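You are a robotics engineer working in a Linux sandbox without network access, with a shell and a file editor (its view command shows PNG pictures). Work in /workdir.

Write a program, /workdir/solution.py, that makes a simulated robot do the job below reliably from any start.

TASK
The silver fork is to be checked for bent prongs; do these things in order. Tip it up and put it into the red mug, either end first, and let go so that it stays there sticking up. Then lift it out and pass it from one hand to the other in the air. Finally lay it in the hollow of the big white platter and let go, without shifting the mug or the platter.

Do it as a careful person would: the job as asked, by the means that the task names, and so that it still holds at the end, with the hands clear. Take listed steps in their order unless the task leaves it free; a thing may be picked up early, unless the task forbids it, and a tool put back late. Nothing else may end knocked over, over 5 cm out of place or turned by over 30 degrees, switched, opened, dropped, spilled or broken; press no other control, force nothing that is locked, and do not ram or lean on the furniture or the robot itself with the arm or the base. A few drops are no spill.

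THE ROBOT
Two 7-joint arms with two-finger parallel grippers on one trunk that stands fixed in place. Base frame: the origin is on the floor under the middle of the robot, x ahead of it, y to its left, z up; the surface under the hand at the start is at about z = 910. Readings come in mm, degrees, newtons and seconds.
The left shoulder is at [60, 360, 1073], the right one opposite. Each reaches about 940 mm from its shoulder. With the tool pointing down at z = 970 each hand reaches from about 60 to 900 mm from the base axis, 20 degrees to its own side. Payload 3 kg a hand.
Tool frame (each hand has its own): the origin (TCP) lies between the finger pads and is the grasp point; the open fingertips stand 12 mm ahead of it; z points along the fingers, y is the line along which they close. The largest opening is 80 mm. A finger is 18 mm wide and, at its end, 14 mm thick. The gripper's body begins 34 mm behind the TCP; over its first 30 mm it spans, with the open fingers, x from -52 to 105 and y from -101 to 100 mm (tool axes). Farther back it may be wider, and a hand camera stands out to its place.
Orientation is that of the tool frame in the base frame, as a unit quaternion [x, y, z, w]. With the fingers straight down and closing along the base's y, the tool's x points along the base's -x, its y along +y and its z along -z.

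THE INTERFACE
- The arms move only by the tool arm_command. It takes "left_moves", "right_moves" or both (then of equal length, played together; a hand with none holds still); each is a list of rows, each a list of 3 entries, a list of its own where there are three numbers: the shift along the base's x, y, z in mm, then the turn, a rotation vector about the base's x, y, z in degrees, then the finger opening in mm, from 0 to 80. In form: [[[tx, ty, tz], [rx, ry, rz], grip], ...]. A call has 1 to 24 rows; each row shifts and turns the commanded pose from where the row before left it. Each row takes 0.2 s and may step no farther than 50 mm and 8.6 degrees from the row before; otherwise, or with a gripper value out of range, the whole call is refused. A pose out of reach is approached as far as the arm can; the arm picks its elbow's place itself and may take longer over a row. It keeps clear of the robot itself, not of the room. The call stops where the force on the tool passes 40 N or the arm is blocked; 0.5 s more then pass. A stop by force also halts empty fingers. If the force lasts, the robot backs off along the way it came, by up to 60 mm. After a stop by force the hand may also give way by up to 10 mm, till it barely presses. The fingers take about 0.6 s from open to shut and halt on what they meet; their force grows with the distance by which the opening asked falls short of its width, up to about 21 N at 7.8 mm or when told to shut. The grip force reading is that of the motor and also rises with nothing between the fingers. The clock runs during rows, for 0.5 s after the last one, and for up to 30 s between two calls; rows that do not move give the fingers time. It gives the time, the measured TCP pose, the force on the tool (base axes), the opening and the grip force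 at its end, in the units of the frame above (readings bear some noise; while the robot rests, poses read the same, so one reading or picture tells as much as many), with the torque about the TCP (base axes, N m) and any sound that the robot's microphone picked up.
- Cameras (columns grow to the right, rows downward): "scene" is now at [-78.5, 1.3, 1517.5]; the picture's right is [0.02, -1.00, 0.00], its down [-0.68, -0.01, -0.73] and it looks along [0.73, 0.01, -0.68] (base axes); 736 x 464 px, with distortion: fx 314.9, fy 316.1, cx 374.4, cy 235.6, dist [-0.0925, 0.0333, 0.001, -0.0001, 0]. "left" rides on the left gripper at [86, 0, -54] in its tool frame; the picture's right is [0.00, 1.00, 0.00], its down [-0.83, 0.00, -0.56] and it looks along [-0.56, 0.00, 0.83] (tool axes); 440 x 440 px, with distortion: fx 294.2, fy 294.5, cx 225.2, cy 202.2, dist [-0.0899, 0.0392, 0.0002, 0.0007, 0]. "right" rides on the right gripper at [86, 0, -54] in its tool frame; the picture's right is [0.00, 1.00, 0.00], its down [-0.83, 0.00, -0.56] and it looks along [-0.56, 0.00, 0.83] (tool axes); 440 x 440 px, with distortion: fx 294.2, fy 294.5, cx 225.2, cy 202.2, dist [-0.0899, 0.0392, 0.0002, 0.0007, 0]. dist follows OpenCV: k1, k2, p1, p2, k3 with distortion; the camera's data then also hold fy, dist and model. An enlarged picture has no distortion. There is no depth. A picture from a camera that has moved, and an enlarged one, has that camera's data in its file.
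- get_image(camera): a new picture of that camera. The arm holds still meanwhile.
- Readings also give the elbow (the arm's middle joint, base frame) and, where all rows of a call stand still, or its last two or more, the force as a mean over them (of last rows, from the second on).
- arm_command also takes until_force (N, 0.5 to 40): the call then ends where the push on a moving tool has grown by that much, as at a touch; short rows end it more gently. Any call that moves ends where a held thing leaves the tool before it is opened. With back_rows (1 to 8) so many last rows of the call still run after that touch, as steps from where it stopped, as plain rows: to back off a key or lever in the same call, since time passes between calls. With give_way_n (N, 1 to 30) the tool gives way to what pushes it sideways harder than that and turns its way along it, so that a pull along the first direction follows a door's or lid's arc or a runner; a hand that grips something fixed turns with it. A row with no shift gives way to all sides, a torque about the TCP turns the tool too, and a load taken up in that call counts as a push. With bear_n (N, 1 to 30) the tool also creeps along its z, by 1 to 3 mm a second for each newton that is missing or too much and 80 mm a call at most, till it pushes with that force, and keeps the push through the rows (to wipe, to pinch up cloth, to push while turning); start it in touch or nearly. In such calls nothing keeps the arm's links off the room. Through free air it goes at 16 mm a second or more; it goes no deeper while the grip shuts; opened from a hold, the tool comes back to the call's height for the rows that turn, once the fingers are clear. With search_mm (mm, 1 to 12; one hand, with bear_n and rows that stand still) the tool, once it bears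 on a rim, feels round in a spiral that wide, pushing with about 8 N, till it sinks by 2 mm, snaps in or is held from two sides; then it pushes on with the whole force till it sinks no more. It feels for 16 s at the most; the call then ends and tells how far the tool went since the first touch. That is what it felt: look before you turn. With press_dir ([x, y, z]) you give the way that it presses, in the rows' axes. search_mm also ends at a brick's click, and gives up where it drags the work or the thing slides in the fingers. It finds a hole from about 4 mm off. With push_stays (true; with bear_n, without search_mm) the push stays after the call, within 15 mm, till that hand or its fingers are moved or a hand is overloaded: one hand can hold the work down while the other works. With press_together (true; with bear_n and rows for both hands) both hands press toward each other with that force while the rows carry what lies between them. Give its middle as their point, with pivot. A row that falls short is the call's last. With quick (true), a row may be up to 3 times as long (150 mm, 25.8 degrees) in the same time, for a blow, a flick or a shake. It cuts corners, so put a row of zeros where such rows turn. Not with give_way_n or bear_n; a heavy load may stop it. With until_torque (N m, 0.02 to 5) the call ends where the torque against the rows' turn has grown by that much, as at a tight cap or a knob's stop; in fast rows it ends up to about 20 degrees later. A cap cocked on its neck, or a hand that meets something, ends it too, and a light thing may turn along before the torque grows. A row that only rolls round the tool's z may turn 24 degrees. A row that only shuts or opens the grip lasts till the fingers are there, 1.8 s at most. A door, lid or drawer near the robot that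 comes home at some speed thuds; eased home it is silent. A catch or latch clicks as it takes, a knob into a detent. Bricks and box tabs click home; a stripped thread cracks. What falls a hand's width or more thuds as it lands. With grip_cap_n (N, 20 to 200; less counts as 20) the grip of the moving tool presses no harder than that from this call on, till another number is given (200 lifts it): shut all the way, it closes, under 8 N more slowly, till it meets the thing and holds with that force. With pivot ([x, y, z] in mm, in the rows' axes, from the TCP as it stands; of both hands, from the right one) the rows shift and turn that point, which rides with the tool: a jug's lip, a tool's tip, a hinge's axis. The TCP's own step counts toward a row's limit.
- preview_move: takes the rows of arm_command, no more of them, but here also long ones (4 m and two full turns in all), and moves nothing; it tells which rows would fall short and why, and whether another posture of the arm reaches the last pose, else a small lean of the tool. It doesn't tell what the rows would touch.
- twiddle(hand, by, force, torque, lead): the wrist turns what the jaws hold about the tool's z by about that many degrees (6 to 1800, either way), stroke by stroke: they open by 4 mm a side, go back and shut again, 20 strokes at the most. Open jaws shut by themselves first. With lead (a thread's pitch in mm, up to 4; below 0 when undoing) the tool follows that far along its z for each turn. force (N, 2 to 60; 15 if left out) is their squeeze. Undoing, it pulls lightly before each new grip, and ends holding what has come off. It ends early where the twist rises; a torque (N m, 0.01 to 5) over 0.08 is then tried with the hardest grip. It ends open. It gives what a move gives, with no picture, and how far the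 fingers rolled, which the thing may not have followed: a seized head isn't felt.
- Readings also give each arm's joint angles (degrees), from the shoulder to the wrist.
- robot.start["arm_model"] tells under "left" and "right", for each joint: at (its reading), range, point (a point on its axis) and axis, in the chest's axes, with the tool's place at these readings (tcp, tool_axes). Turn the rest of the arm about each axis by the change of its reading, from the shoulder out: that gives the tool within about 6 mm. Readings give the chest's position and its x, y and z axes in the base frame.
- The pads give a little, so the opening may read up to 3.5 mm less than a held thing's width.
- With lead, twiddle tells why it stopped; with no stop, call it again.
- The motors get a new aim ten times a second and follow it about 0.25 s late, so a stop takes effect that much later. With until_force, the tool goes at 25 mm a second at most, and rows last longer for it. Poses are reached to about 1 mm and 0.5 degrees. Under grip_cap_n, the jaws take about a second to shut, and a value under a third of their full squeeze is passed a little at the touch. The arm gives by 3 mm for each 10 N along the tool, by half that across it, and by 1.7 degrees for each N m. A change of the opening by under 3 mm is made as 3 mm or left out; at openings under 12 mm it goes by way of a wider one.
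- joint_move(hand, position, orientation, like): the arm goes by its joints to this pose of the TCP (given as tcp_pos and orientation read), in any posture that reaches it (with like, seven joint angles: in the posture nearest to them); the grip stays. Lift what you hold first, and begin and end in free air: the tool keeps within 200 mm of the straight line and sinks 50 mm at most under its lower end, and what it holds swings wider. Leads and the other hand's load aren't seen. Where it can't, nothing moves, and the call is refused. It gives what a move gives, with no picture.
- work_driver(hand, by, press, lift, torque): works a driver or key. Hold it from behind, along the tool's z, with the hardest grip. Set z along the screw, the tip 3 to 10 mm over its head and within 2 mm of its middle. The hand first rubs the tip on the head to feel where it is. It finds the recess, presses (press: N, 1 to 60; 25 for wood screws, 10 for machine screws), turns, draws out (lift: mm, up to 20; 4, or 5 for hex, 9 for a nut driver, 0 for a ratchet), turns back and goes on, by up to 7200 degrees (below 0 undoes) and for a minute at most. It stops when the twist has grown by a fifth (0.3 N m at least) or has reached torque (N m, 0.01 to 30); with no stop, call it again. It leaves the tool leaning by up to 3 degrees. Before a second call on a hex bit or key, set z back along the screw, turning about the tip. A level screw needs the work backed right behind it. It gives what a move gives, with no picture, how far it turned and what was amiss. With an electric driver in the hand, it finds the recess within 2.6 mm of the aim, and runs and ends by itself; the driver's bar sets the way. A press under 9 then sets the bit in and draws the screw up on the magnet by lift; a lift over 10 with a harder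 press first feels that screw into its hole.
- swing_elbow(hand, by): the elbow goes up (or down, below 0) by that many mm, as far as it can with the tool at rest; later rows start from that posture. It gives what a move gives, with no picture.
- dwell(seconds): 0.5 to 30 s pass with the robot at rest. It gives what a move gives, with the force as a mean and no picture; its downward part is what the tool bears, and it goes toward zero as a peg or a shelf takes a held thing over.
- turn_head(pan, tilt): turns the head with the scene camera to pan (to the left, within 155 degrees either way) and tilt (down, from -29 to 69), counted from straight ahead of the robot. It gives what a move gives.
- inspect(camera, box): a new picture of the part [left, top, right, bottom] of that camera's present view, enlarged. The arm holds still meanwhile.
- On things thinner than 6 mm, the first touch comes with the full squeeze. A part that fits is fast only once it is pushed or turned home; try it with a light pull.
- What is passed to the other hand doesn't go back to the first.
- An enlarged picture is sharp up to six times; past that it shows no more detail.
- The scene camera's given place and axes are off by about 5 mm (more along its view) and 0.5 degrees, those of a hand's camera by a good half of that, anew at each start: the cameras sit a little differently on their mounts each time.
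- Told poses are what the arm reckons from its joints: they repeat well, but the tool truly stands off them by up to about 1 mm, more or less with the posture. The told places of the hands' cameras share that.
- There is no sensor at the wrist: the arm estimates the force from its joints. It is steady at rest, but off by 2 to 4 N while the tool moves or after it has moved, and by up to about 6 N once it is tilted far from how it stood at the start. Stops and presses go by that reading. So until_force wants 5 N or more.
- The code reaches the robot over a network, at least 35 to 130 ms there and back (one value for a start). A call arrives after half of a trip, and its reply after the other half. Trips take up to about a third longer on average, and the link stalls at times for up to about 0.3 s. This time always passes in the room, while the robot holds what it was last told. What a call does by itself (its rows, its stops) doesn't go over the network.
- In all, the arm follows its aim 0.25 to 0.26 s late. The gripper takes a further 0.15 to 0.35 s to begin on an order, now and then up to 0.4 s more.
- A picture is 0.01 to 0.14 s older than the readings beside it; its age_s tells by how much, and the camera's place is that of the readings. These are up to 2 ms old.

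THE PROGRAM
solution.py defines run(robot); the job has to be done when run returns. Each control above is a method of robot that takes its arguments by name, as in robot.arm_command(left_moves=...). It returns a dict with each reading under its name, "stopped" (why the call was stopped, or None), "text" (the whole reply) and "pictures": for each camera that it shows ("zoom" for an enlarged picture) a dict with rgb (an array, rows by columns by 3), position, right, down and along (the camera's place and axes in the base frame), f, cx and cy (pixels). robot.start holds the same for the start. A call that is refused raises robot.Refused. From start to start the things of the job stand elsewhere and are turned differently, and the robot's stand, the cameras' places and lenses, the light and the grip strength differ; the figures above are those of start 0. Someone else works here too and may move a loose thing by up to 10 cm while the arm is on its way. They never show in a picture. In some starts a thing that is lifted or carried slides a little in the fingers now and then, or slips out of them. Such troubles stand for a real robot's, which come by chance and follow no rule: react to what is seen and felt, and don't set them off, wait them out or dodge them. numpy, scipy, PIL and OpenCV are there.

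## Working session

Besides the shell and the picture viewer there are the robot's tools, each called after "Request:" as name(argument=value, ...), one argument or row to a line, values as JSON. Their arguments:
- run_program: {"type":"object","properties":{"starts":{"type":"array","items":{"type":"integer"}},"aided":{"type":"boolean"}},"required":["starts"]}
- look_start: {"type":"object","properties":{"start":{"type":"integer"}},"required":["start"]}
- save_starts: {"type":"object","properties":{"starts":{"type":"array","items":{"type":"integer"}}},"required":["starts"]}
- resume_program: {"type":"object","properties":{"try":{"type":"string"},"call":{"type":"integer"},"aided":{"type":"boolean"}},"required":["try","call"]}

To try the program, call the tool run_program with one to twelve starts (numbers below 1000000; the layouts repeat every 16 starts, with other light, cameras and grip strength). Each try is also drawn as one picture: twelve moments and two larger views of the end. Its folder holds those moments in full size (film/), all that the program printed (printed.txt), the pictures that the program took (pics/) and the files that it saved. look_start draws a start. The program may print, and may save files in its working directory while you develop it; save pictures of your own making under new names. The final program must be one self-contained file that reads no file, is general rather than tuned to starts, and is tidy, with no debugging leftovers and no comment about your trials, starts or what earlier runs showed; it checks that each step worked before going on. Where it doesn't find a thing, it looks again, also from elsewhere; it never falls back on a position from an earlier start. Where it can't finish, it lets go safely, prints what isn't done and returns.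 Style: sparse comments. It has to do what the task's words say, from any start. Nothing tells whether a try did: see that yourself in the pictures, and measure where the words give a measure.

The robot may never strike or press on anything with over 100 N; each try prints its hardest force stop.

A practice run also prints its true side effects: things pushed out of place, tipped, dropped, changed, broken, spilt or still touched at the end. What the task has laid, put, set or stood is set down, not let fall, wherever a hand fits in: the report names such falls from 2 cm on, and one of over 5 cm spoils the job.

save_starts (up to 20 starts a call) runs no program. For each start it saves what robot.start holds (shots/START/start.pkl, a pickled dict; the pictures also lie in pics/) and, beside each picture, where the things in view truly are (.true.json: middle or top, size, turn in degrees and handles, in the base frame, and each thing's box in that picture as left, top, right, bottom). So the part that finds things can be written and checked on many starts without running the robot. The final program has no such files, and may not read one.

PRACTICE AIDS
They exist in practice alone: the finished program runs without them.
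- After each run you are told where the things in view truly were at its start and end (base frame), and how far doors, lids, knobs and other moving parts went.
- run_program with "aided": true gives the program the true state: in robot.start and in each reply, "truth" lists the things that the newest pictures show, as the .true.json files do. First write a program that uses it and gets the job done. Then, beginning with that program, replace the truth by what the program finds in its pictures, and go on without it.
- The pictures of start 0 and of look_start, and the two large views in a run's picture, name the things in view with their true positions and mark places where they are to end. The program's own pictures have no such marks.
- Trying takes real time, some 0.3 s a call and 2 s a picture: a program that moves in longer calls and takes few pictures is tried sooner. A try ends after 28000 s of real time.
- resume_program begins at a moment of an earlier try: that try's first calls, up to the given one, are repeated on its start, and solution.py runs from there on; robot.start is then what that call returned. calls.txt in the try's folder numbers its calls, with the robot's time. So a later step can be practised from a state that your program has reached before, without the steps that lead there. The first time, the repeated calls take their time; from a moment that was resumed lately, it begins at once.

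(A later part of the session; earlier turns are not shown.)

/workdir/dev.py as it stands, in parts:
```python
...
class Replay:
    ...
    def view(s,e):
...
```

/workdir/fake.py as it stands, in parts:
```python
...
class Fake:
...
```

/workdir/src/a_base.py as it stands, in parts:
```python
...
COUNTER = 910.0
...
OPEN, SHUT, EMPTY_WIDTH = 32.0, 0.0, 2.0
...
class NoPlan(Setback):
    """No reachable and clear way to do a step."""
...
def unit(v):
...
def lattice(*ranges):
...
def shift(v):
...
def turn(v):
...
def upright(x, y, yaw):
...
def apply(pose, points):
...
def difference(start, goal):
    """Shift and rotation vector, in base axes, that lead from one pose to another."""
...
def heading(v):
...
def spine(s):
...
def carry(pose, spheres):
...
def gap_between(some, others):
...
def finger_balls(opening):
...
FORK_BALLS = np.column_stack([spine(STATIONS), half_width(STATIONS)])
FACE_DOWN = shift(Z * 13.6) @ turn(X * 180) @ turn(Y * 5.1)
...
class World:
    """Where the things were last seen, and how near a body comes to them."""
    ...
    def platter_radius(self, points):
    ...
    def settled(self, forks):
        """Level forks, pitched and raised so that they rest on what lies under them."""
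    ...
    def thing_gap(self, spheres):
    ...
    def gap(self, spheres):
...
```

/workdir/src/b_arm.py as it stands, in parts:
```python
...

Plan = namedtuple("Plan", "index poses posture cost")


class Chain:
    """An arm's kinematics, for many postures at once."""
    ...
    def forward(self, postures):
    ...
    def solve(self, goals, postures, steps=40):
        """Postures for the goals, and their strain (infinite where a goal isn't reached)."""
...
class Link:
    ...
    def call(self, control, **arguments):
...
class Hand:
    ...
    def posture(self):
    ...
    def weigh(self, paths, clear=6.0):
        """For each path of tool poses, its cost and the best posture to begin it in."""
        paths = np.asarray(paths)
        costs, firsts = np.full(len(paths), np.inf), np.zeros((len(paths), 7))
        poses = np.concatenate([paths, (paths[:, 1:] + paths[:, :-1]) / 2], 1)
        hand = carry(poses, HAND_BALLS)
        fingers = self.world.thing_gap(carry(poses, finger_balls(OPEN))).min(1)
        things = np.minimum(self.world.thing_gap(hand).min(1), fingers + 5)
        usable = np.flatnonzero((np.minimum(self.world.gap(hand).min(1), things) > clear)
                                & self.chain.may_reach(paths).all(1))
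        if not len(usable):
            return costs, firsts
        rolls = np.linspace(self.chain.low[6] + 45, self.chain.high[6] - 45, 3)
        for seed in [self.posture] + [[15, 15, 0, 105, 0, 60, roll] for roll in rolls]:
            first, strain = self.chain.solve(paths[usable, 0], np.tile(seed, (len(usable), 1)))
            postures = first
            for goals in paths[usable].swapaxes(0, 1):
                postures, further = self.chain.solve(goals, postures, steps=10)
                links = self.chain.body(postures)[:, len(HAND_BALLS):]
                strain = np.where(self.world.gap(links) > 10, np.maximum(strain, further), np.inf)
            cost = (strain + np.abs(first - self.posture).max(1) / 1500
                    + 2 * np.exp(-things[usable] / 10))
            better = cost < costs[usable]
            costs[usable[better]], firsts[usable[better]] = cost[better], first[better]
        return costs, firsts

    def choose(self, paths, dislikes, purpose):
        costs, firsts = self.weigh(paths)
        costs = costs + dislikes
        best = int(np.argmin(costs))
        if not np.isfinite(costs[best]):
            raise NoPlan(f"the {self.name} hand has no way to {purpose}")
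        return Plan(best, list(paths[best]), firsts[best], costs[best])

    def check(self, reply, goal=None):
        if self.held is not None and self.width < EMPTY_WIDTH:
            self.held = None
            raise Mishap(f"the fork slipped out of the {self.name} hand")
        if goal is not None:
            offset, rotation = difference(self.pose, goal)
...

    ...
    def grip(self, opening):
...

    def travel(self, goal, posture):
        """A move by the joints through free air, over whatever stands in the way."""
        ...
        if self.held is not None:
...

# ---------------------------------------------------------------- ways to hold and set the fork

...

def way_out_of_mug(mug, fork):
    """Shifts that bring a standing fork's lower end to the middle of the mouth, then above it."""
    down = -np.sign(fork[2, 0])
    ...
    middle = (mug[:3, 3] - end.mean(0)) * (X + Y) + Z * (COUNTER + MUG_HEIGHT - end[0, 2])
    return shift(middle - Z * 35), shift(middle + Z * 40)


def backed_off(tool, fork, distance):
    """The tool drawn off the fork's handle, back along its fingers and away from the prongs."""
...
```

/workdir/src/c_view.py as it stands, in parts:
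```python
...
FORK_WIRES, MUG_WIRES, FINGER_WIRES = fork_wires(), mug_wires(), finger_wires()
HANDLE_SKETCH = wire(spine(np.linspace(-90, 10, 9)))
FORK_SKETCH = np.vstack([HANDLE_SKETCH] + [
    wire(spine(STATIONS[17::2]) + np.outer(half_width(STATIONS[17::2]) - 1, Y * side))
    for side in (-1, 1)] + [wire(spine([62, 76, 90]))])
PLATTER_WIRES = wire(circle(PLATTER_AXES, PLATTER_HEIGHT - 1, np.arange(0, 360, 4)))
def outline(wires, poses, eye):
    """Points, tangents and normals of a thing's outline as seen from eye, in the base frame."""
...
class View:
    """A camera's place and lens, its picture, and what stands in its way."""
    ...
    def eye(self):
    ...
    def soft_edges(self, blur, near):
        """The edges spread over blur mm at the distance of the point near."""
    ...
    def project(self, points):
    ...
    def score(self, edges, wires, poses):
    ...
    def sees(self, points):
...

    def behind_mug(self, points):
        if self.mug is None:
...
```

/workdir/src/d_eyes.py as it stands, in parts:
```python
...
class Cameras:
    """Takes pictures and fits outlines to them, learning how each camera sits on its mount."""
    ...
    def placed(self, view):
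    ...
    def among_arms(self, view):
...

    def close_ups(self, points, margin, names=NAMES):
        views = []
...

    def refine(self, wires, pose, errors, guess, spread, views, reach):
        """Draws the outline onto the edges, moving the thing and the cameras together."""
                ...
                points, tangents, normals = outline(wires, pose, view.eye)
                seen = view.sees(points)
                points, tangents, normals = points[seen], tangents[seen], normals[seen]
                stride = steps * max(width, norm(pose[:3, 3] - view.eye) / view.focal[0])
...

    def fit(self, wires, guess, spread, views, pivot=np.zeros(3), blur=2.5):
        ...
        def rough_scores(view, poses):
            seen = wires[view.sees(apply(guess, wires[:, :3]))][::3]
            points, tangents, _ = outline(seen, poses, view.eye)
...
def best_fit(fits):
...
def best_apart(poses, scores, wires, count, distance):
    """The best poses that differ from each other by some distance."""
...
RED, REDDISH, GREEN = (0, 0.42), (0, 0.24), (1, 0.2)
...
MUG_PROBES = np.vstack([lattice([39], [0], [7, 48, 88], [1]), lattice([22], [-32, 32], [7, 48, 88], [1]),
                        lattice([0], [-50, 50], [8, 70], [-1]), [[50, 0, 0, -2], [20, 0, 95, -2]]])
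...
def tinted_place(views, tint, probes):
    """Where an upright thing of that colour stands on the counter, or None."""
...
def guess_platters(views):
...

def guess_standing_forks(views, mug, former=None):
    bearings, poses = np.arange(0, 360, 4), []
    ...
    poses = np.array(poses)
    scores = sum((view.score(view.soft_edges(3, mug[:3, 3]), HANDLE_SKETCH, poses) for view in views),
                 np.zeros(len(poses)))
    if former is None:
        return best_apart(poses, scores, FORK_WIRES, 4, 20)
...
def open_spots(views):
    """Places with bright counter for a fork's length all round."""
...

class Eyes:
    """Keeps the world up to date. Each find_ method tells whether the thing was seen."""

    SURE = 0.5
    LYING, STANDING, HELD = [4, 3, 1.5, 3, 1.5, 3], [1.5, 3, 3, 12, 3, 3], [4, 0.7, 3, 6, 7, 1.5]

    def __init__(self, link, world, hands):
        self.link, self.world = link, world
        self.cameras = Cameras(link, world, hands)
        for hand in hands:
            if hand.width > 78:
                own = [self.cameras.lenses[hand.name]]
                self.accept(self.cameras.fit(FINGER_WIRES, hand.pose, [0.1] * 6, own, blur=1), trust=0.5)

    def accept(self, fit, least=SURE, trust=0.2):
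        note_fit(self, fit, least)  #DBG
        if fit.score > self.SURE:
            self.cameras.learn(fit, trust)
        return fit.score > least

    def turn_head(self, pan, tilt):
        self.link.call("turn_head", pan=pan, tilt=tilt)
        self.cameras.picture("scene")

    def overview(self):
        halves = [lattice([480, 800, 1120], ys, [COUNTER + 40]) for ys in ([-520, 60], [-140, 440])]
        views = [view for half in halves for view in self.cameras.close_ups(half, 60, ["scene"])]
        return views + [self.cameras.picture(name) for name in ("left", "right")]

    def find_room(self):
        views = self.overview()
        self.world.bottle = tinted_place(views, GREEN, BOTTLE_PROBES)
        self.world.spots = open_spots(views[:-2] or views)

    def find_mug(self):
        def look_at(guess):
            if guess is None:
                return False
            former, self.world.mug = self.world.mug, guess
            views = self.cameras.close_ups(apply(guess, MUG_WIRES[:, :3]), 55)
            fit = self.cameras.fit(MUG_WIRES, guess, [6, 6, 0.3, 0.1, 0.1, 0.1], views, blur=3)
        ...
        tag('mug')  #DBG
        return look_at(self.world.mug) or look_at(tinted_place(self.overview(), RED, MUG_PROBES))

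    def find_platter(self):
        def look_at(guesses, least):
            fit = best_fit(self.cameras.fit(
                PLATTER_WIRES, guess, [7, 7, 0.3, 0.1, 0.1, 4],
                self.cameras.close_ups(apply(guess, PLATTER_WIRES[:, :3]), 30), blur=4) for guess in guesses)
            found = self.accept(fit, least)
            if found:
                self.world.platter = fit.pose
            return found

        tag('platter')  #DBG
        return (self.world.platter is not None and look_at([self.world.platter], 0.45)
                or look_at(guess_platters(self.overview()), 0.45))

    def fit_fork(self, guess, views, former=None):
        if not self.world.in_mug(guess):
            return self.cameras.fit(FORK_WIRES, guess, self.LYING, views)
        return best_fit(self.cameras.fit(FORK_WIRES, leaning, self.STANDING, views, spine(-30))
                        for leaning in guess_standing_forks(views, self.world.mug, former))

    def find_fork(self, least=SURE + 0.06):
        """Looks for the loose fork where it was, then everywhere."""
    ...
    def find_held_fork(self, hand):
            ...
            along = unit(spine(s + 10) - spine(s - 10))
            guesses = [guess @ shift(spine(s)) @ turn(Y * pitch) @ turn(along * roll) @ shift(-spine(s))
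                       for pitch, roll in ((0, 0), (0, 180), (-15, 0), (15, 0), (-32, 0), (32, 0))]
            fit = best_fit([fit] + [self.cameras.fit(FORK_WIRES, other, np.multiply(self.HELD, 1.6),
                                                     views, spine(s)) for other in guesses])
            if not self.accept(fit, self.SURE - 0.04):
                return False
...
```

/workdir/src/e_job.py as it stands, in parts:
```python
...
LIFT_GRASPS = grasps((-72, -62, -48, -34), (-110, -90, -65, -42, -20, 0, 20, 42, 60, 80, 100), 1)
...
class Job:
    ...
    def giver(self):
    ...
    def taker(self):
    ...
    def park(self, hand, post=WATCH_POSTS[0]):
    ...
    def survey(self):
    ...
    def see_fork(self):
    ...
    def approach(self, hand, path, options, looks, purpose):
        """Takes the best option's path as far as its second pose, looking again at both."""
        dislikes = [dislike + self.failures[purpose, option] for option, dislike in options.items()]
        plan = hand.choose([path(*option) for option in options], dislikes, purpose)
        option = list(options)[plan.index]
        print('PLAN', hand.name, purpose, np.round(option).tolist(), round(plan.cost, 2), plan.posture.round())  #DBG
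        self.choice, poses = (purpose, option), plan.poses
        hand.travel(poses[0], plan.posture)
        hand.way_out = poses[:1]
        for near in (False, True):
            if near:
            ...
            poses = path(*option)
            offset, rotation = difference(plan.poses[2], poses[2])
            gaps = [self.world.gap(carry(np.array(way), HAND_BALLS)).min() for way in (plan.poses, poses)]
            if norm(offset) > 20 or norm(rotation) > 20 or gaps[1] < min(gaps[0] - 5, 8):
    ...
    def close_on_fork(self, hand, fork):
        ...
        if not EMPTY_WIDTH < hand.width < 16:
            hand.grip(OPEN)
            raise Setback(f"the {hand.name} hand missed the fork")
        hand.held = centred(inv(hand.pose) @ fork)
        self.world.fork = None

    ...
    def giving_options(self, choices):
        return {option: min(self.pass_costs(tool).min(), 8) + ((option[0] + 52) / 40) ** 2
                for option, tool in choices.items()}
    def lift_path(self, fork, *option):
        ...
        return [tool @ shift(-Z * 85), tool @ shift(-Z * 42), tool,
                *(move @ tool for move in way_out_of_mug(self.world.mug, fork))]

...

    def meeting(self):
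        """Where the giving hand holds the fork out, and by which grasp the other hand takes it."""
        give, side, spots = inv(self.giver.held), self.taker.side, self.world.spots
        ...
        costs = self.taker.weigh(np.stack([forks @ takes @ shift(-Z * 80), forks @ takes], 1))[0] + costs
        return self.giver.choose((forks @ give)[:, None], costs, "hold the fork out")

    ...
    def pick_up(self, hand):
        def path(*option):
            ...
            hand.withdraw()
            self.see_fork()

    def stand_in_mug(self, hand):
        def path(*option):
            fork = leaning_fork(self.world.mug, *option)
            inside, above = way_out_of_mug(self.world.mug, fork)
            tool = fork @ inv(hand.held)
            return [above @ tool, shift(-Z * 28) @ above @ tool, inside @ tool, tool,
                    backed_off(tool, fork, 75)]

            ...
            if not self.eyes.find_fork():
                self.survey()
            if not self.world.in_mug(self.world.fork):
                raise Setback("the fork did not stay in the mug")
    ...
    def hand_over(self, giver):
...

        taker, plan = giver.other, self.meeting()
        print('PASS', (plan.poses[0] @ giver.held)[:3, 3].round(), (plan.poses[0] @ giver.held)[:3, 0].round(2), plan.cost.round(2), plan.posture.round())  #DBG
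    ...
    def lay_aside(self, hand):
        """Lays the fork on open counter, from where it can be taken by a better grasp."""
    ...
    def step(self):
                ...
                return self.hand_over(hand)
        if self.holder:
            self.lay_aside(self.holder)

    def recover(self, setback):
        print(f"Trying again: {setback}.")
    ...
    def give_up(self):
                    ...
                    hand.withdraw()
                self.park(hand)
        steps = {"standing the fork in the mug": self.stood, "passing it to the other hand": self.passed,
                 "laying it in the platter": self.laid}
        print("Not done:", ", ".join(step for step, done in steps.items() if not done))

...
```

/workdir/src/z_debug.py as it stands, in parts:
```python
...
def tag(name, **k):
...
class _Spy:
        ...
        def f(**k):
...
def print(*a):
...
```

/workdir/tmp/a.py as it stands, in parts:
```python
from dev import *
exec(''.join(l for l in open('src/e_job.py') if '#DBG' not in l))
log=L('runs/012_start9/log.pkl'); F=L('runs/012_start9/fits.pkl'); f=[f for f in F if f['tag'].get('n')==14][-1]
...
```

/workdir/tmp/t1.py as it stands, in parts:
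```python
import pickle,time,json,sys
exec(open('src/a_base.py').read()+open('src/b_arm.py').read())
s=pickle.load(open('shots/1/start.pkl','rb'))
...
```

View /workdir/tmp/v.png

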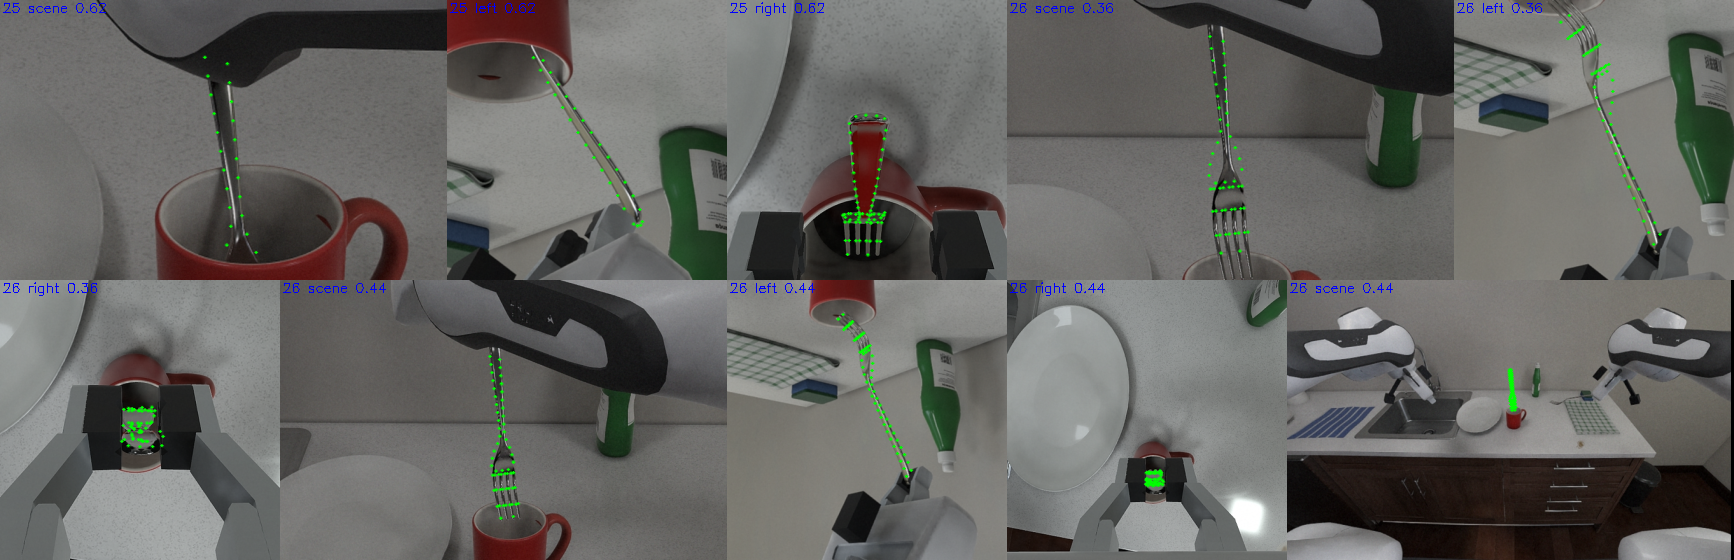

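```bash
cd /workdir && ./py - <<'E'
def sub(s,a,b,n=1):
    assert s.count(a)>=1,a
    return s.replace(a,b)
s=open('src/b_arm.py').read()
s=sub(s,'''Plan = namedtuple("Plan", "index poses posture cost")


''','')
a=s.index("    def choose("); b=s.index("    def check(")
s=s[:a]+s[b:]
a=s.index("    def travel("); b=s.index("# ---------------------------------------------------------------- ways")
s=s[:a]+'''    def head_for(self, paths, dislikes, purpose):
        """Goes through free air to the beginning of the best path, and tells which that is."""
        costs, firsts = self.weigh(paths)
        costs = costs + dislikes
        for index in np.argsort(costs)[:min(8, np.isfinite(costs).sum())]:
            route = self.clearest_route(paths[index][0], firsts[index])
            if route:
                print('   go', self.name, purpose, round(costs[index], 2), firsts[index].round().astype(int).tolist())  #DBG
                self.travel(route, paths[index][0])
                return index
        raise NoPlan(f"the {self.name} hand has no way to {purpose}")

    def routes(self, goal, posture):
        def raised(pose, seed, rise, leans):
            inward = unit((self.shoulder - pose[:3, 3]) * (X + Y))
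            goals = shift((Z + np.outer(leans, inward)) * rise) @ pose
            postures, strain = self.chain.solve(goals, np.tile(seed, (len(leans), 1)), steps=20)
            return list(postures[np.isfinite(strain)][:1]) if rise else []

        for leans in ((0, 0.5), (1, 2)):
            for leave, arrive in sorted(product((0, 60, 130, 200), repeat=2), key=sum):
                yield [self.posture, *raised(self.pose, self.posture, leave, leans),
                       *raised(goal, posture, arrive, leans), posture]

    def clearest_route(self, goal, posture):
        """Postures that lead over whatever stands in the way, or None."""
        load, others = finger_balls(self.opening), self.other.body()
        if self.held is not None:
            load = np.vstack([load, carry(self.held, FORK_BALLS)])
        elif self.other.held is not None:
            others = np.vstack([others, carry(self.other.pose @ self.other.held, FORK_BALLS)])
        elif self.world.fork is not None:
            others = np.vstack([others, carry(self.world.fork, FORK_BALLS)])
        best, best_spare = None, -30
        for route in self.routes(goal, posture):
            postures = np.vstack([np.linspace(a, b, 16) for a, b in zip(route, route[1:])])
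            tools = self.chain.forward(postures)[0]
            body = np.concatenate([self.chain.body(postures), carry(tools, load)], 1)
            gaps = np.minimum(self.world.gap(body), gap_between(body, others))
            gone = np.cumsum([0, *norm(np.diff(body[..., :3], axis=0), axis=-1).max(1)])
            wanted = np.minimum(gaps[0] + gone / 3, gaps[-1] + (gone[-1] - gone) / 3)
            spare = (gaps + 4 - np.minimum(wanted, 48)).min()
            if spare >= 0:
                return route
            if spare > best_spare and gaps.min() > min(14, gaps[0] - 3, gaps[-1] - 3):
                best, best_spare = route, spare
        return best

    def travel(self, route, goal):
        stops = np.vstack([np.linspace(a, b, int(np.abs(b - a).max() / 75) + 2)[1:]
                           for a, b in zip(route, route[1:])])
        for stop, pose in zip(stops, [*self.chain.forward(stops)[0][:-1], goal]):
            reply = self.link.call(
                "joint_move", hand=self.name, position=pose[:3, 3].tolist(), like=stop.tolist(),
                orientation=Rotation.from_matrix(pose[:3, :3]).as_quat().tolist())
            self.check(reply, pose)

    def go(self, goal):
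        offset, rotation = difference(self.pose, goal)
        if norm(offset) > 3 or norm(rotation) > 2:
            self.head_for([[goal]], 0, "get out of the way")


'''+s[b:]
s=sub(s,'''            cost = (strain + np.abs(first - self.posture).max(1) / 1500
                    + 2 * np.exp(-things[usable] / 10))''','''            apart = gap_between(links, self.other.body()).clip(0)
            cost = (strain + np.abs(first - self.posture).max(1) / 1500
                    + 2 * np.exp(-things[usable] / 10) + 4 * np.exp(-apart / 35))''')
s=sub(s,'''def way_out_of_mug(mug, fork):
    """Shifts that bring a standing fork's lower end to the middle of the mouth, then above it."""''','''def way_out_of_mug(mug, fork, *heights):
    """Shifts that bring a standing fork's lower end to the mug's axis, at heights over the rim."""''')
s=sub(s,"return shift(middle - Z * 35), shift(middle + Z * 40)","return shift(middle + np.outer(heights, Z))")
open('src/b_arm.py','w').write(s)

s=open('src/e_job.py').read()
s=sub(s,'''        plan = hand.choose([path(*option) for option in options], dislikes, purpose)
        option = list(options)[plan.index]
        print('PLAN', hand.name, purpose, np.round(option).tolist(), round(plan.cost, 2), plan.posture.round())  #DBG
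        self.choice, poses = (purpose, option), plan.poses
        hand.travel(poses[0], plan.posture)
        hand.way_out = poses[:1]
''','''        paths = [path(*option) for option in options]
        index = hand.head_for(paths, dislikes, purpose)
        option, planned = list(options)[index], paths[index]
        print('PLAN', hand.name, purpose, np.round(option).tolist())  #DBG
        self.choice, hand.way_out, poses = (purpose, option), planned[:1], planned
''').replace("plan.poses[2]","planned[2]").replace("(plan.poses, poses)","(planned, poses)")
s=sub(s,'''                *(move @ tool for move in way_out_of_mug(self.world.mug, fork))]''','''                *way_out_of_mug(self.world.mug, fork, -35, 58) @ tool]''')
s=sub(s,'''            inside, above = way_out_of_mug(self.world.mug, fork)
            tool = fork @ inv(hand.held)
            return [above @ tool, shift(-Z * 28) @ above @ tool, inside @ tool, tool,
                    backed_off(tool, fork, 75)]''','''            tool = fork @ inv(hand.held)
            return [*way_out_of_mug(self.world.mug, fork, 50, 14, -35) @ tool, tool,
                    backed_off(tool, fork, 75)]''')
s=sub(s,'''    def meeting(self):
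        """Where the giving hand holds the fork out, and by which grasp the other hand takes it."""''','''    def hold_out(self):
        """Brings the fork over open counter, turned so that the other hand can take it."""''')
s=sub(s,'''return self.giver.choose((forks''','''self.giver.head_for((forks''')
a=s.index("        taker, plan = giver.other"); b=s.index("        self.see_fork()\n        taker.grip(OPEN)")
s=s[:a]+"        taker = giver.other\n        self.hold_out()\n"+s[b:]
s=sub(s,'''        hand.grip(OPEN)
        poses = self.approach(hand, lambda *option: self.lift_path(self.world.fork, *option),
                              self.giving_options(LIFT_GRASPS), [self.eyes.find_mug, self.see_fork],
                              "lift the fork out")''','''        options = {option: abs(option[0] + 48) / 40 for option in LIFT_GRASPS if abs(option[1]) >= 60}
        if hand is self.giver:
            options = self.giving_options(LIFT_GRASPS)
        hand.grip(OPEN)
        poses = self.approach(hand, lambda *option: self.lift_path(self.world.fork, *option),
                              options, [self.eyes.find_mug, self.see_fork], "lift the fork out")''')
s=sub(s,'''            self.survey()
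            if not self.world.in_hollow''','''            self.park(hand)
            if not (self.eyes.find_platter() and self.eyes.find_fork()):
                self.survey()
            if not self.world.in_hollow''')
s=sub(s,'''        if self.holder:
            self.lay_aside(self.holder)

    def recover''','''        self.put_down(hand)

    def put_down(self, hand):
        with suppress(NoPlan):
            return self.lay_aside(hand)
        self.stand_in_mug(hand)

    def recover''')
s=sub(s,"                self.lay_aside(self.holder)\n        for hand","                self.put_down(self.holder)\n        for hand")
s=sub(s,"((option[0] + 52) / 40) ** 2","((option[0] + 52) / 32) ** 2")
open('src/e_job.py','w').write(s)

s=open('src/d_eyes.py').read()
a=s.index("    def close_ups("); b=s.index("    def refine(")
s=s[:a]+'''    def close_ups(self, points, margin, count=3, names=NAMES):
        """Enlarged pictures of the points, from those cameras that see most of them."""
        for name, hand in self.hands.items():
            self.lenses[name].told = hand.pose @ self.mounts[name]
        seen = {name: self.among_arms(self.lenses[name]).sees(points) for name in names}
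        views = []
        for name in sorted(names, key=lambda name: -seen[name].mean() - 0.15 * (name == "scene"))[:count]:
            if seen[name].mean() > 0.15:
                lens = self.lenses[name]
                around = points[seen[name], None] + np.vstack([np.eye(3), -np.eye(3)]) * margin
                pixels = lens.project(around.reshape(-1, 3)).clip(0, lens.size)
                box = [int(edge) for edge in (*pixels.min(0), *pixels.max(0))]
                picture = self.link.call("inspect", camera=name, box=box)["pictures"]["zoom"]
                views.append(self.among_arms(View(picture, lens.camera)))
        return views

'''+s[b:]
s=sub(s,"seen = view.sees(points)\n                points, tangents, normals =","seen = view.sees_across(points, tangents)\n                points, tangents, normals =")
s=sub(s,"seen = wires[view.sees(apply(guess, wires[:, :3]))][::3]","seen = wires[view.sees_across(*outline(wires, guess, view.eye)[:2])][::3]")
s=sub(s,'''    def overview(self):
        halves = [lattice([480, 800, 1120], ys, [COUNTER + 40]) for ys in ([-520, 60], [-140, 440])]
        views = [view for half in halves for view in self.cameras.close_ups(half, 60, ["scene"])]
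        return views + [self.cameras.picture(name) for name in ("left", "right")]
''','''    def overview(self):
        """Pictures of the whole counter, taken anew whenever the robot has moved."""
        if self.overview_time != self.link.readings["time"]:
            self.overview_time = self.link.readings["time"]
            self.views = [self.cameras.picture(name) for name in ("left", "right")]
            for ys in ([-520, -230, 60], [-140, 150, 440]):
                half = lattice([480, 800, 1120], ys, [COUNTER + 40])
                self.views += self.cameras.close_ups(half, 60, names=["scene"])
        return [self.cameras.placed(view) for view in self.views]
''')
s=sub(s,"open_spots(views[:-2] or views)","open_spots(views[2:] or views)")
s=sub(s,"        self.cameras = Cameras(link, world, hands)\n","        self.cameras = Cameras(link, world, hands)\n        self.views, self.overview_time = [], None\n")
s=sub(s,'''        def look_at(guess):
            if guess is None:''','''        def look_at(guess, count):
            if guess is None:''').replace("MUG_WIRES[:, :3]), 55)","MUG_WIRES[:, :3]), 55, count)")
s=sub(s,"return look_at(self.world.mug) or look_at(tinted_place(self.overview(), RED, MUG_PROBES))","return look_at(self.world.mug, 1) or look_at(tinted_place(self.overview(), RED, MUG_PROBES), 3)")
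a=s.index("    def find_platter("); b=s.index("    def fit_fork(")
s=s[:a]+'''    def find_platter(self):
        def fitted(guess, views):
            return self.cameras.fit(PLATTER_WIRES, guess, [7, 7, 0.3, 0.1, 0.1, 4], views, blur=4)

        def look_at(guess, least):
            if guess is None:
                return False
            fit = fitted(guess, self.cameras.close_ups(apply(guess, PLATTER_WIRES[:, :3]), 30))
            found = self.accept(fit, least)
            if found:
                self.world.platter = fit.pose
            return found

        tag('platter')  #DBG
        if look_at(self.world.platter, self.SURE):
            return True
        views = self.overview()
        rough = best_fit(fitted(guess, views) for guess in guess_platters(views))
        return look_at(rough.pose, self.SURE - 0.05)

'''+s[b:]
s=sub(s,"[4, 0.7, 3, 6, 7, 1.5]","[5, 0.7, 2.5, 6, 6, 1.5]")
s=sub(s,'''            guesses = [guess @ shift(spine(s)) @ turn(Y * pitch) @ turn(along * roll) @ shift(-spine(s))
                       for pitch, roll in ((0, 0), (0, 180), (-15, 0), (15, 0), (-32, 0), (32, 0))]
            fit = best_fit([fit] + [self.cameras.fit(FORK_WIRES, other, np.multiply(self.HELD, 1.6),
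                                                     views, spine(s)) for other in guesses])
''','''            slides, sinks, pitches, rolls = lattice(
                np.arange(-36, 37, 4), np.arange(-9, 10, 3), np.arange(-70, 71, 2), (0, 180)).T
            poses = (guess @ shift(spine(s)) @ turn(np.outer(pitches, Y)) @ turn(np.outer(rolls, along))
                     @ shift(np.outer(sinks, Z) - spine(s + slides)))
            scores = sketch_scores(views, FORK_SKETCH, poses)
            fit = best_fit([fit] + [self.cameras.fit(FORK_WIRES, other, self.HELD, views, spine(s))
                                    for other in best_apart(poses, scores, FORK_SKETCH, 4, 10)])
''')
s=sub(s,'''    scores = sum((view.score(view.soft_edges(3, mug[:3, 3]), HANDLE_SKETCH, poses) for view in views),
                 np.zeros(len(poses)))
''','''    scores = sketch_scores(views, HANDLE_SKETCH, poses)
''')
s=sub(s,'''def guess_standing_forks(''','''def sketch_scores(views, sketch, poses):
    middle = poses[:, :3, 3].mean(0)
    return sum((view.score(view.soft_edges(3, middle), sketch, poses) for view in views), np.zeros(len(poses)))


def guess_standing_forks(''')
open('src/d_eyes.py','w').write(s)
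s=open('src/c_view.py').read()
s=sub(s,'''    def behind_mug(''','''    def sees_across(self, points, tangents):
        return self.sees(points) & (np.abs((unit(points - self.eye) * tangents).sum(-1)) < 0.95)

    def behind_mug(''')
open('src/c_view.py','w').write(s)
E
./py - <<'E'
s=open('fake.py').read()
a=s.index("class Eyes:")
s=s[:a]+'''class Eyes:
    SURE=.5
    def __init__(s,link,world,hands): s.r=link.robot;s.w=world
    def __getattr__(s,n): return lambda *a,**k:True
    def find_room(s,*a):
        if s.w.mug is not None: return
        s.w.mug,s.w.platter,s.w.fork,s.w.bottle=s.r.mug,s.r.platter,s.r.fork,s.r.bottle
        s.w.spots=lattice(range(640,960,40),range(-400,200,40),[COUNTER])
def trial(r,mode):
    job=Job(r); t=time.time(); out=io.StringIO(); job.stood=mode>0; job.passed=mode>1
    with contextlib.redirect_stdout(out):
        for k in range(13):
            try: job.step()
            except Setback as e: print('SETBACK',e); break
            if job.laid:break
    return job.laid,round(time.time()-t),r.n,out.getvalue()
def one(a):
    i,mode=a; r=Fake(i%16); rng=np.random.default_rng(i)
    while i>=16:
        r=Fake(i%16); n=rng.choice(['fork','mug','platter']); d=unit(rng.normal(size=3)*(X+Y))*rng.uniform(50,100)
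        setattr(r,n,shift(d)@getattr(r,n)); r.fork=r.fork@turn(Z*rng.uniform(0,360))
        if mode: r.fork=upright(rng.uniform(600,850),rng.uniform(-150,100 if mode==1 else 200),rng.uniform(0,360))@(FACE_DOWN if rng.random()<.4 else np.eye(4))
        w=World();w.mug,w.platter=r.mug,r.platter; fb=carry(r.fork,FORK_BALLS)
        if w.platter_radius(r.mug[:3,3])<1.5 or r.platter[0,3]>990 or r.mug[0,3]>990: continue
        if mode:
            r.fork=w.settled(r.fork[None])[0]; w.platter=None
            if w.thing_gap(fb)>3: break
        elif w.thing_gap(fb)>10 and w.platter_radius(fb[:,:3]).min()>1.1: break
    ok,t,n,o=trial(r,mode); import re
    o=re.sub(r'   go \\w+ get out.*\\n','',o); o=re.sub(r'   go (\\w)\\w+ (\\w+) [a-z ]*?(aside)? ([\\d.]+) \\[.*\\]\\n(PLAN [a-z ]*)?',r' \\1:\\2\\3 \\4',o).replace(', ',',')
    print(i,'OK' if ok else f'FAIL fork {r.fork[:2,3].round()} {heading(r.fork[:,0]):.0f} up {r.fork[2,2]:.1f} mug {r.mug[:2,3].round()} pl {r.platter[:2,3].round()}',t,o.replace('\\n','')[:330],flush=True)
if __name__=='__main__':
    from multiprocessing import Pool
    Pool(2).map(one,[(int(i),int(sys.argv[1])) for i in sys.argv[2:]],1)
'''
s=s.replace("s.n=0\n    def set","s.n=0; s.bottle=f('dish soap') if 'dish soap' in T else None; s.st['stopped']=None\n    def set")
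open('fake.py','w').write(s)
E
timeout 570 ./py fake.py 0 $(seq 0 15)
```

```text
1 OK 21  r:pick 0.17[-42,55,180] r:stand 5.42[240,0,24] r:lift 3.53[-72,-20,180] r:hold 3.38 l:take 3.2[-24,62,180] l:lay 2.47[30,160]
0 OK 26  r:pick 0.98[-42,75,0] r:stand 3.49[255,0,12] r:lift 1.1[-62,42,0] r:hold 1.76 l:take 1.08[-8,128,0] l:lay 0.34[0,180]
2 OK 29  r:pick 0.24[-42,55,180] r:stand 1.72[105,180,24] r:lift 1.28[-62,-42,180] r:hold 1.67 l:take 1.21[-8,128,0] l:lay 0.33[0,180]
3 OK 26  r:pick 0.26[-42,55,180] r:stand 3.47[225,0,24] r:lift 1.47[-62,42,0] r:hold 1.38 l:take 1.2[-8,128,0] l:lay 0.36[0,0]
4 OK 20  r:pick 0.1[-42,55,180] r:stand 3.69[240,0,24] r:lift 1.85[-62,42,0] r:hold 1.88 l:take 1.69[-8,128,0] l:lay 0.96[-14,180]
5 OK 26  r:pick 0.11[-42,55,180] r:stand 2.93[225,0,24] r:lift 0.99[-72,0,180] r:hold 0.82 l:take 0.63[-24,90,180] l:lay 0.14[0,0]
6 OK 25  r:pick 0.24[-42,55,180] r:stand 2.4[345,180,24] r:lift 2.07[-72,60,0] r:hold 1.87 l:take 1.71[-8,128,0] l:lay 0.28[0,180]
7 OK 25  r:pick 0.74[-42,75,180] r:stand 4.7[225,0,0] r:lift 1.19[-72,0,180] r:hold 1.21 l:take 0.93[-24,90,180] l:lay 0.13[0,180]
8 OK 25  r:pick 1.16[-42,55,180] r:stand 3.33[255,0,24] r:lift 1.49[-62,42,0] r:hold 1.57 l:take 1.34[-8,128,0] l:lay 0.34[0,180]
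9 OK 28  r:pick 0.8[-42,55,180] r:stand 1.95[285,180,24] r:lift 1.26[-62,-42,180] r:hold 1.77 l:take 1.12[-8,116,0] l:lay 0.22[0,180]
10 OK 27  r:pick 0.09[-42,55,180] r:stand 2.56[120,180,24] r:lift 2.39[-62,-42,180] r:hold 3.0 l:take 2.36[-8,128,0] l:lay 0.39[0,180]
11 OK 28  r:pick 0.18[-42,55,180] r:stand 1.66[120,180,24] r:lift 1.12[-62,-65,180] r:hold 1.96 l:take 1.07[-8,76,0] l:lay 0.25[0,180]
12 OK 20  r:pick 0.22[-42,55,180] r:stand 5.59[210,0,24] r:lift 3.96[-72,-20,0] r:hold 3.09 l:take 3.3[-24,52,180] l:lay 1.73[-14,-20]
14 OK 20  r:pick 0.85[-42,65,180] r:stand 4.56[240,0,12] r:lift 2.18[-62,42,0] r:hold 2.18 l:take 1.99[-8,128,0] l:lay 0.59[0,200]
13 OK 27  r:pick 0.6[-42,55,180] r:stand 1.75[120,180,24] r:lift 1.02[-62,-42,180] r:hold 1.72 l:take 0.99[-8,104,0] l:lay 0.23[0,180]
15 OK 18  r:pick 0.08[-42,55,180] r:stand 3.02[0,180,24] r:lift 2.62[-72,60,0] r:hold 2.45 l:take 2.2[-8,128,0] l:lay 0.78[0,20]
```

```bash
cd /workdir && ls && wc -l src/*.py && cat src/a_base.py
```

```text
__pycache__
build.sh
dev.py
fake.py
pics
py
runs
shots
show.py
solution.py
src
start0
summ.sh
tmp
tools.py
  204 src/a_base.py
  345 src/b_arm.py
  159 src/c_view.py
   65 src/d_aided.py
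  360 src/d_eyes.py
  358 src/e_job.py
   52 src/explib.py
   85 src/z_debug.py
 1628 total
"""Stand the fork in the red mug, pass it from hand to hand, and lay it in the white platter.

Lengths are in mm, angles in degrees, and poses are 4 x 4 matrices in the base frame.
"""
from collections import Counter, namedtuple
from contextlib import suppress
from functools import cached_property
from itertools import product

import cv2
import numpy as np
from numpy.linalg import inv, norm
from scipy import ndimage
from scipy.linalg import block_diag
from scipy.spatial.transform import Rotation

COUNTER = 910.0
X, Y, Z = np.eye(3)

MUG_RADIUS, MUG_INNER, MUG_HEIGHT, MUG_FLOOR = 39.0, 35.5, 95.0, 7.0
MUG_HANDLE = np.array([[45, 0, 78], [57, 0, 79], [67, 0, 70], [71, 0, 54], [67, 0, 38],
                       [58, 0, 26], [46, 0, 18]], float)
PLATTER_AXES, PLATTER_HEIGHT, PLATTER_FLOOR = np.array([180.0, 123.0]), 28.0, 7.0
PLATTER_HOLLOW = 0.63
BOTTLE_RADIUS, BOTTLE_HEIGHT = 45.0, 230.0

# The fork's frame: x toward the prongs, z out of its face, the origin under its middle.
# Columns: place along x, height of the spine, half width.
FORK_PROFILE = np.array([
    [-97.5, 3.5, 1.5], [-96, 3.3, 3.6], [-92, 3.0, 5.2], [-78, 2.5, 5.1], [-60, 4.5, 4.7],
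    [-40, 7.2, 4.2], [-20, 9.7, 3.3], [0, 11.6, 2.5], [10, 12.2, 2.4], [16, 12.0, 3.0],
    [22, 11.0, 5.3], [30, 8.5, 9.0], [40, 5.0, 11.5], [47, 3.0, 12.0], [60, 1.7, 11.8],
    [70, 4.0, 11.7], [80, 9.5, 11.6], [90, 16.0, 11.5], [97.5, 21.0, 11.4]])

OPEN, SHUT, EMPTY_WIDTH = 32.0, 0.0, 2.0


class Setback(Exception):
    """A step did not work; the job goes on from what is then seen."""


class Mishap(Setback):
    """A thing was moved or has slipped, which says nothing against the way that was tried."""


class NoPlan(Setback):
    """No reachable and clear way to do a step."""


# ---------------------------------------------------------------- geometry

def unit(v):
    return v / np.maximum(norm(v, axis=-1, keepdims=True), 1e-9)


def vectors(*components):
    return np.stack(np.broadcast_arrays(*components), -1).astype(float)


def lattice(*ranges):
    return vectors(*np.meshgrid(*ranges, indexing="ij")).reshape(-1, len(ranges))


def circle(radii, height, angles):
    angles = np.radians(angles)
    return vectors(*(np.multiply(radii, vectors(np.cos(angles), np.sin(angles))).T), height)


def shift(v):
    pose = np.tile(np.eye(4), np.shape(v)[:-1] + (1, 1))
    pose[..., :3, 3] = v
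    return pose


def turn(v):
    pose = np.tile(np.eye(4), np.shape(v)[:-1] + (1, 1))
    pose[..., :3, :3] = Rotation.from_rotvec(v, degrees=True).as_matrix()
    return pose


def twist(v):
    return shift(v[..., :3]) @ turn(v[..., 3:])


def upright(x, y, yaw):
    return shift(vectors(x, y, COUNTER)) @ turn(vectors(0, 0, yaw))


def apply(pose, points):
    moved = np.atleast_2d(points) @ pose[..., :3, :3].swapaxes(-1, -2) + pose[..., None, :3, 3]
    return moved[..., 0, :] if np.ndim(points) == 1 else moved


def difference(start, goal):
    """Shift and rotation vector, in base axes, that lead from one pose to another."""
    rotation = Rotation.from_matrix(goal[..., :3, :3] @ start[..., :3, :3].swapaxes(-1, -2))
    return goal[..., :3, 3] - start[..., :3, 3], rotation.as_rotvec(degrees=True)


def heading(v):
    return np.degrees(np.arctan2(v[1], v[0]))


def spine(s):
    return vectors(s, 0, np.interp(s, FORK_PROFILE[:, 0], FORK_PROFILE[:, 1]))


def half_width(s):
    return np.interp(s, FORK_PROFILE[:, 0], FORK_PROFILE[:, 2])


def balls(xs, ys, zs, radius):
    return lattice(xs, ys, zs, [radius])


def carry(pose, spheres):
    centres = apply(pose, spheres[:, :3])
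    return np.concatenate([centres, np.broadcast_to(spheres[:, 3:], centres[..., :1].shape)], -1)


def gap_between(some, others):
    apart = norm(some[..., :, None, :3] - others[..., None, :, :3], axis=-1)
    return (apart - some[..., :, None, 3] - others[..., None, :, 3]).min((-1, -2))


def finger_balls(opening):
    tips, knuckles = opening / 2 + 7, opening / 2 + 14
    return np.vstack([balls([-3, 3], [-tips, tips], [5, -5], 7.5),
                      balls([0], [-knuckles, knuckles], [-17, -28], 12)])


STATIONS = np.linspace(-97.5, 97.5, 27)
FORK_BALLS = np.column_stack([spine(STATIONS), half_width(STATIONS)])
FACE_DOWN = shift(Z * 13.6) @ turn(X * 180) @ turn(Y * 5.1)
HAND_BALLS = np.vstack([
    balls([-10, 10], np.linspace(-90, 90, 11), [-44], 11.5),
    balls([0], np.linspace(-84, 84, 8), [-62, -86], 22),
    balls([-40], [-8, 8], [-58, -72], 14),
    balls([93], [0], [-66], 21), balls([65], [0], [-80], 10), balls([45], [0], [-90], 12),
    balls([0], [-65, 65], [-118], 24), balls([0], [0], [-130, -165, -205, -250], 49)])


def fork_moved(before, after):
    return norm(apply(before, FORK_BALLS[:, :3]) - apply(after, FORK_BALLS[:, :3]), axis=1).max()


class World:
    """Where the things were last seen, and how near a body comes to them."""

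    def __init__(self):
        self.mug = self.platter = self.bottle = self.fork = None
        self.spots = np.zeros((0, 3))

    def platter_radius(self, points):
        return norm(apply(inv(self.platter), points)[..., :2] / PLATTER_AXES, axis=-1)

    def surface(self, points):
        if self.platter is None:
            return np.full(points.shape[:-1], COUNTER)
        return COUNTER + np.interp(self.platter_radius(points), [PLATTER_HOLLOW, 1, 1.001],
                                   [PLATTER_FLOOR, PLATTER_HEIGHT, 0])

    def settled(self, forks):
        """Level forks, pitched and raised so that they rest on what lies under them."""
        stations, pitches = STATIONS[::2], np.arange(-25.0, 26.0)
        points = apply(forks, spine(stations))
        lacks = self.surface(points) + 2 - points[..., 2]
        rises = np.array([(lacks - stations * np.sin(pitch)).max(-1) for pitch in np.radians(pitches)])
        pitch = np.cross(forks[:, :3, 0], Z) * pitches[rises.argmin(0), None]
        places = forks[:, :3, 3]
        return shift(places + np.outer(rises.min(0), Z)) @ turn(pitch) @ shift(-places) @ forks

    def thing_gap(self, spheres):
        points, radii = spheres[..., :3], spheres[..., 3]
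        gaps = [np.full(radii.shape[:-1], 500.0)]
        for pose, radius, height in ((self.mug, MUG_RADIUS, MUG_HEIGHT),
                                     (self.bottle, BOTTLE_RADIUS, BOTTLE_HEIGHT)):
            if pose is not None:
                aside = norm(points[..., :2] - pose[:2, 3], axis=-1) - radius
                above = points[..., 2] - pose[2, 3] - height
                gaps.append((np.hypot(aside.clip(0), above.clip(0)) - radii).min(-1))
        if self.mug is not None:
            gaps.append(gap_between(spheres, carry(self.mug, np.insert(MUG_HANDLE, 3, 8, 1))))
        if self.platter is not None:
            aside = (self.platter_radius(points) - 1) * PLATTER_AXES[1]
            above = points[..., 2] - COUNTER - PLATTER_HEIGHT
            gaps.append((np.hypot(aside, above) - radii).min(-1))
        return np.min(gaps, 0)

    def gap(self, spheres):
        above = spheres[..., 2] - spheres[..., 3] - self.surface(spheres[..., :3])
        return np.minimum(above.min(-1), self.thing_gap(spheres))

    def in_mug(self, fork):
        low, high = sorted(apply(fork, spine([-97.5, 97.5])), key=lambda end: end[2])
        return (norm(low[:2] - self.mug[:2, 3]) < MUG_RADIUS + 5 and low[2] < COUNTER + 35
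                and high[2] > COUNTER + MUG_HEIGHT + 30)

    def in_hollow(self, fork):
        points = apply(fork, spine([0, -97.5, 97.5]))
        radii = self.platter_radius(points)
        return radii[0] < 0.35 and radii.max() < 0.9 and points[:, 2].max() < COUNTER + 50
```

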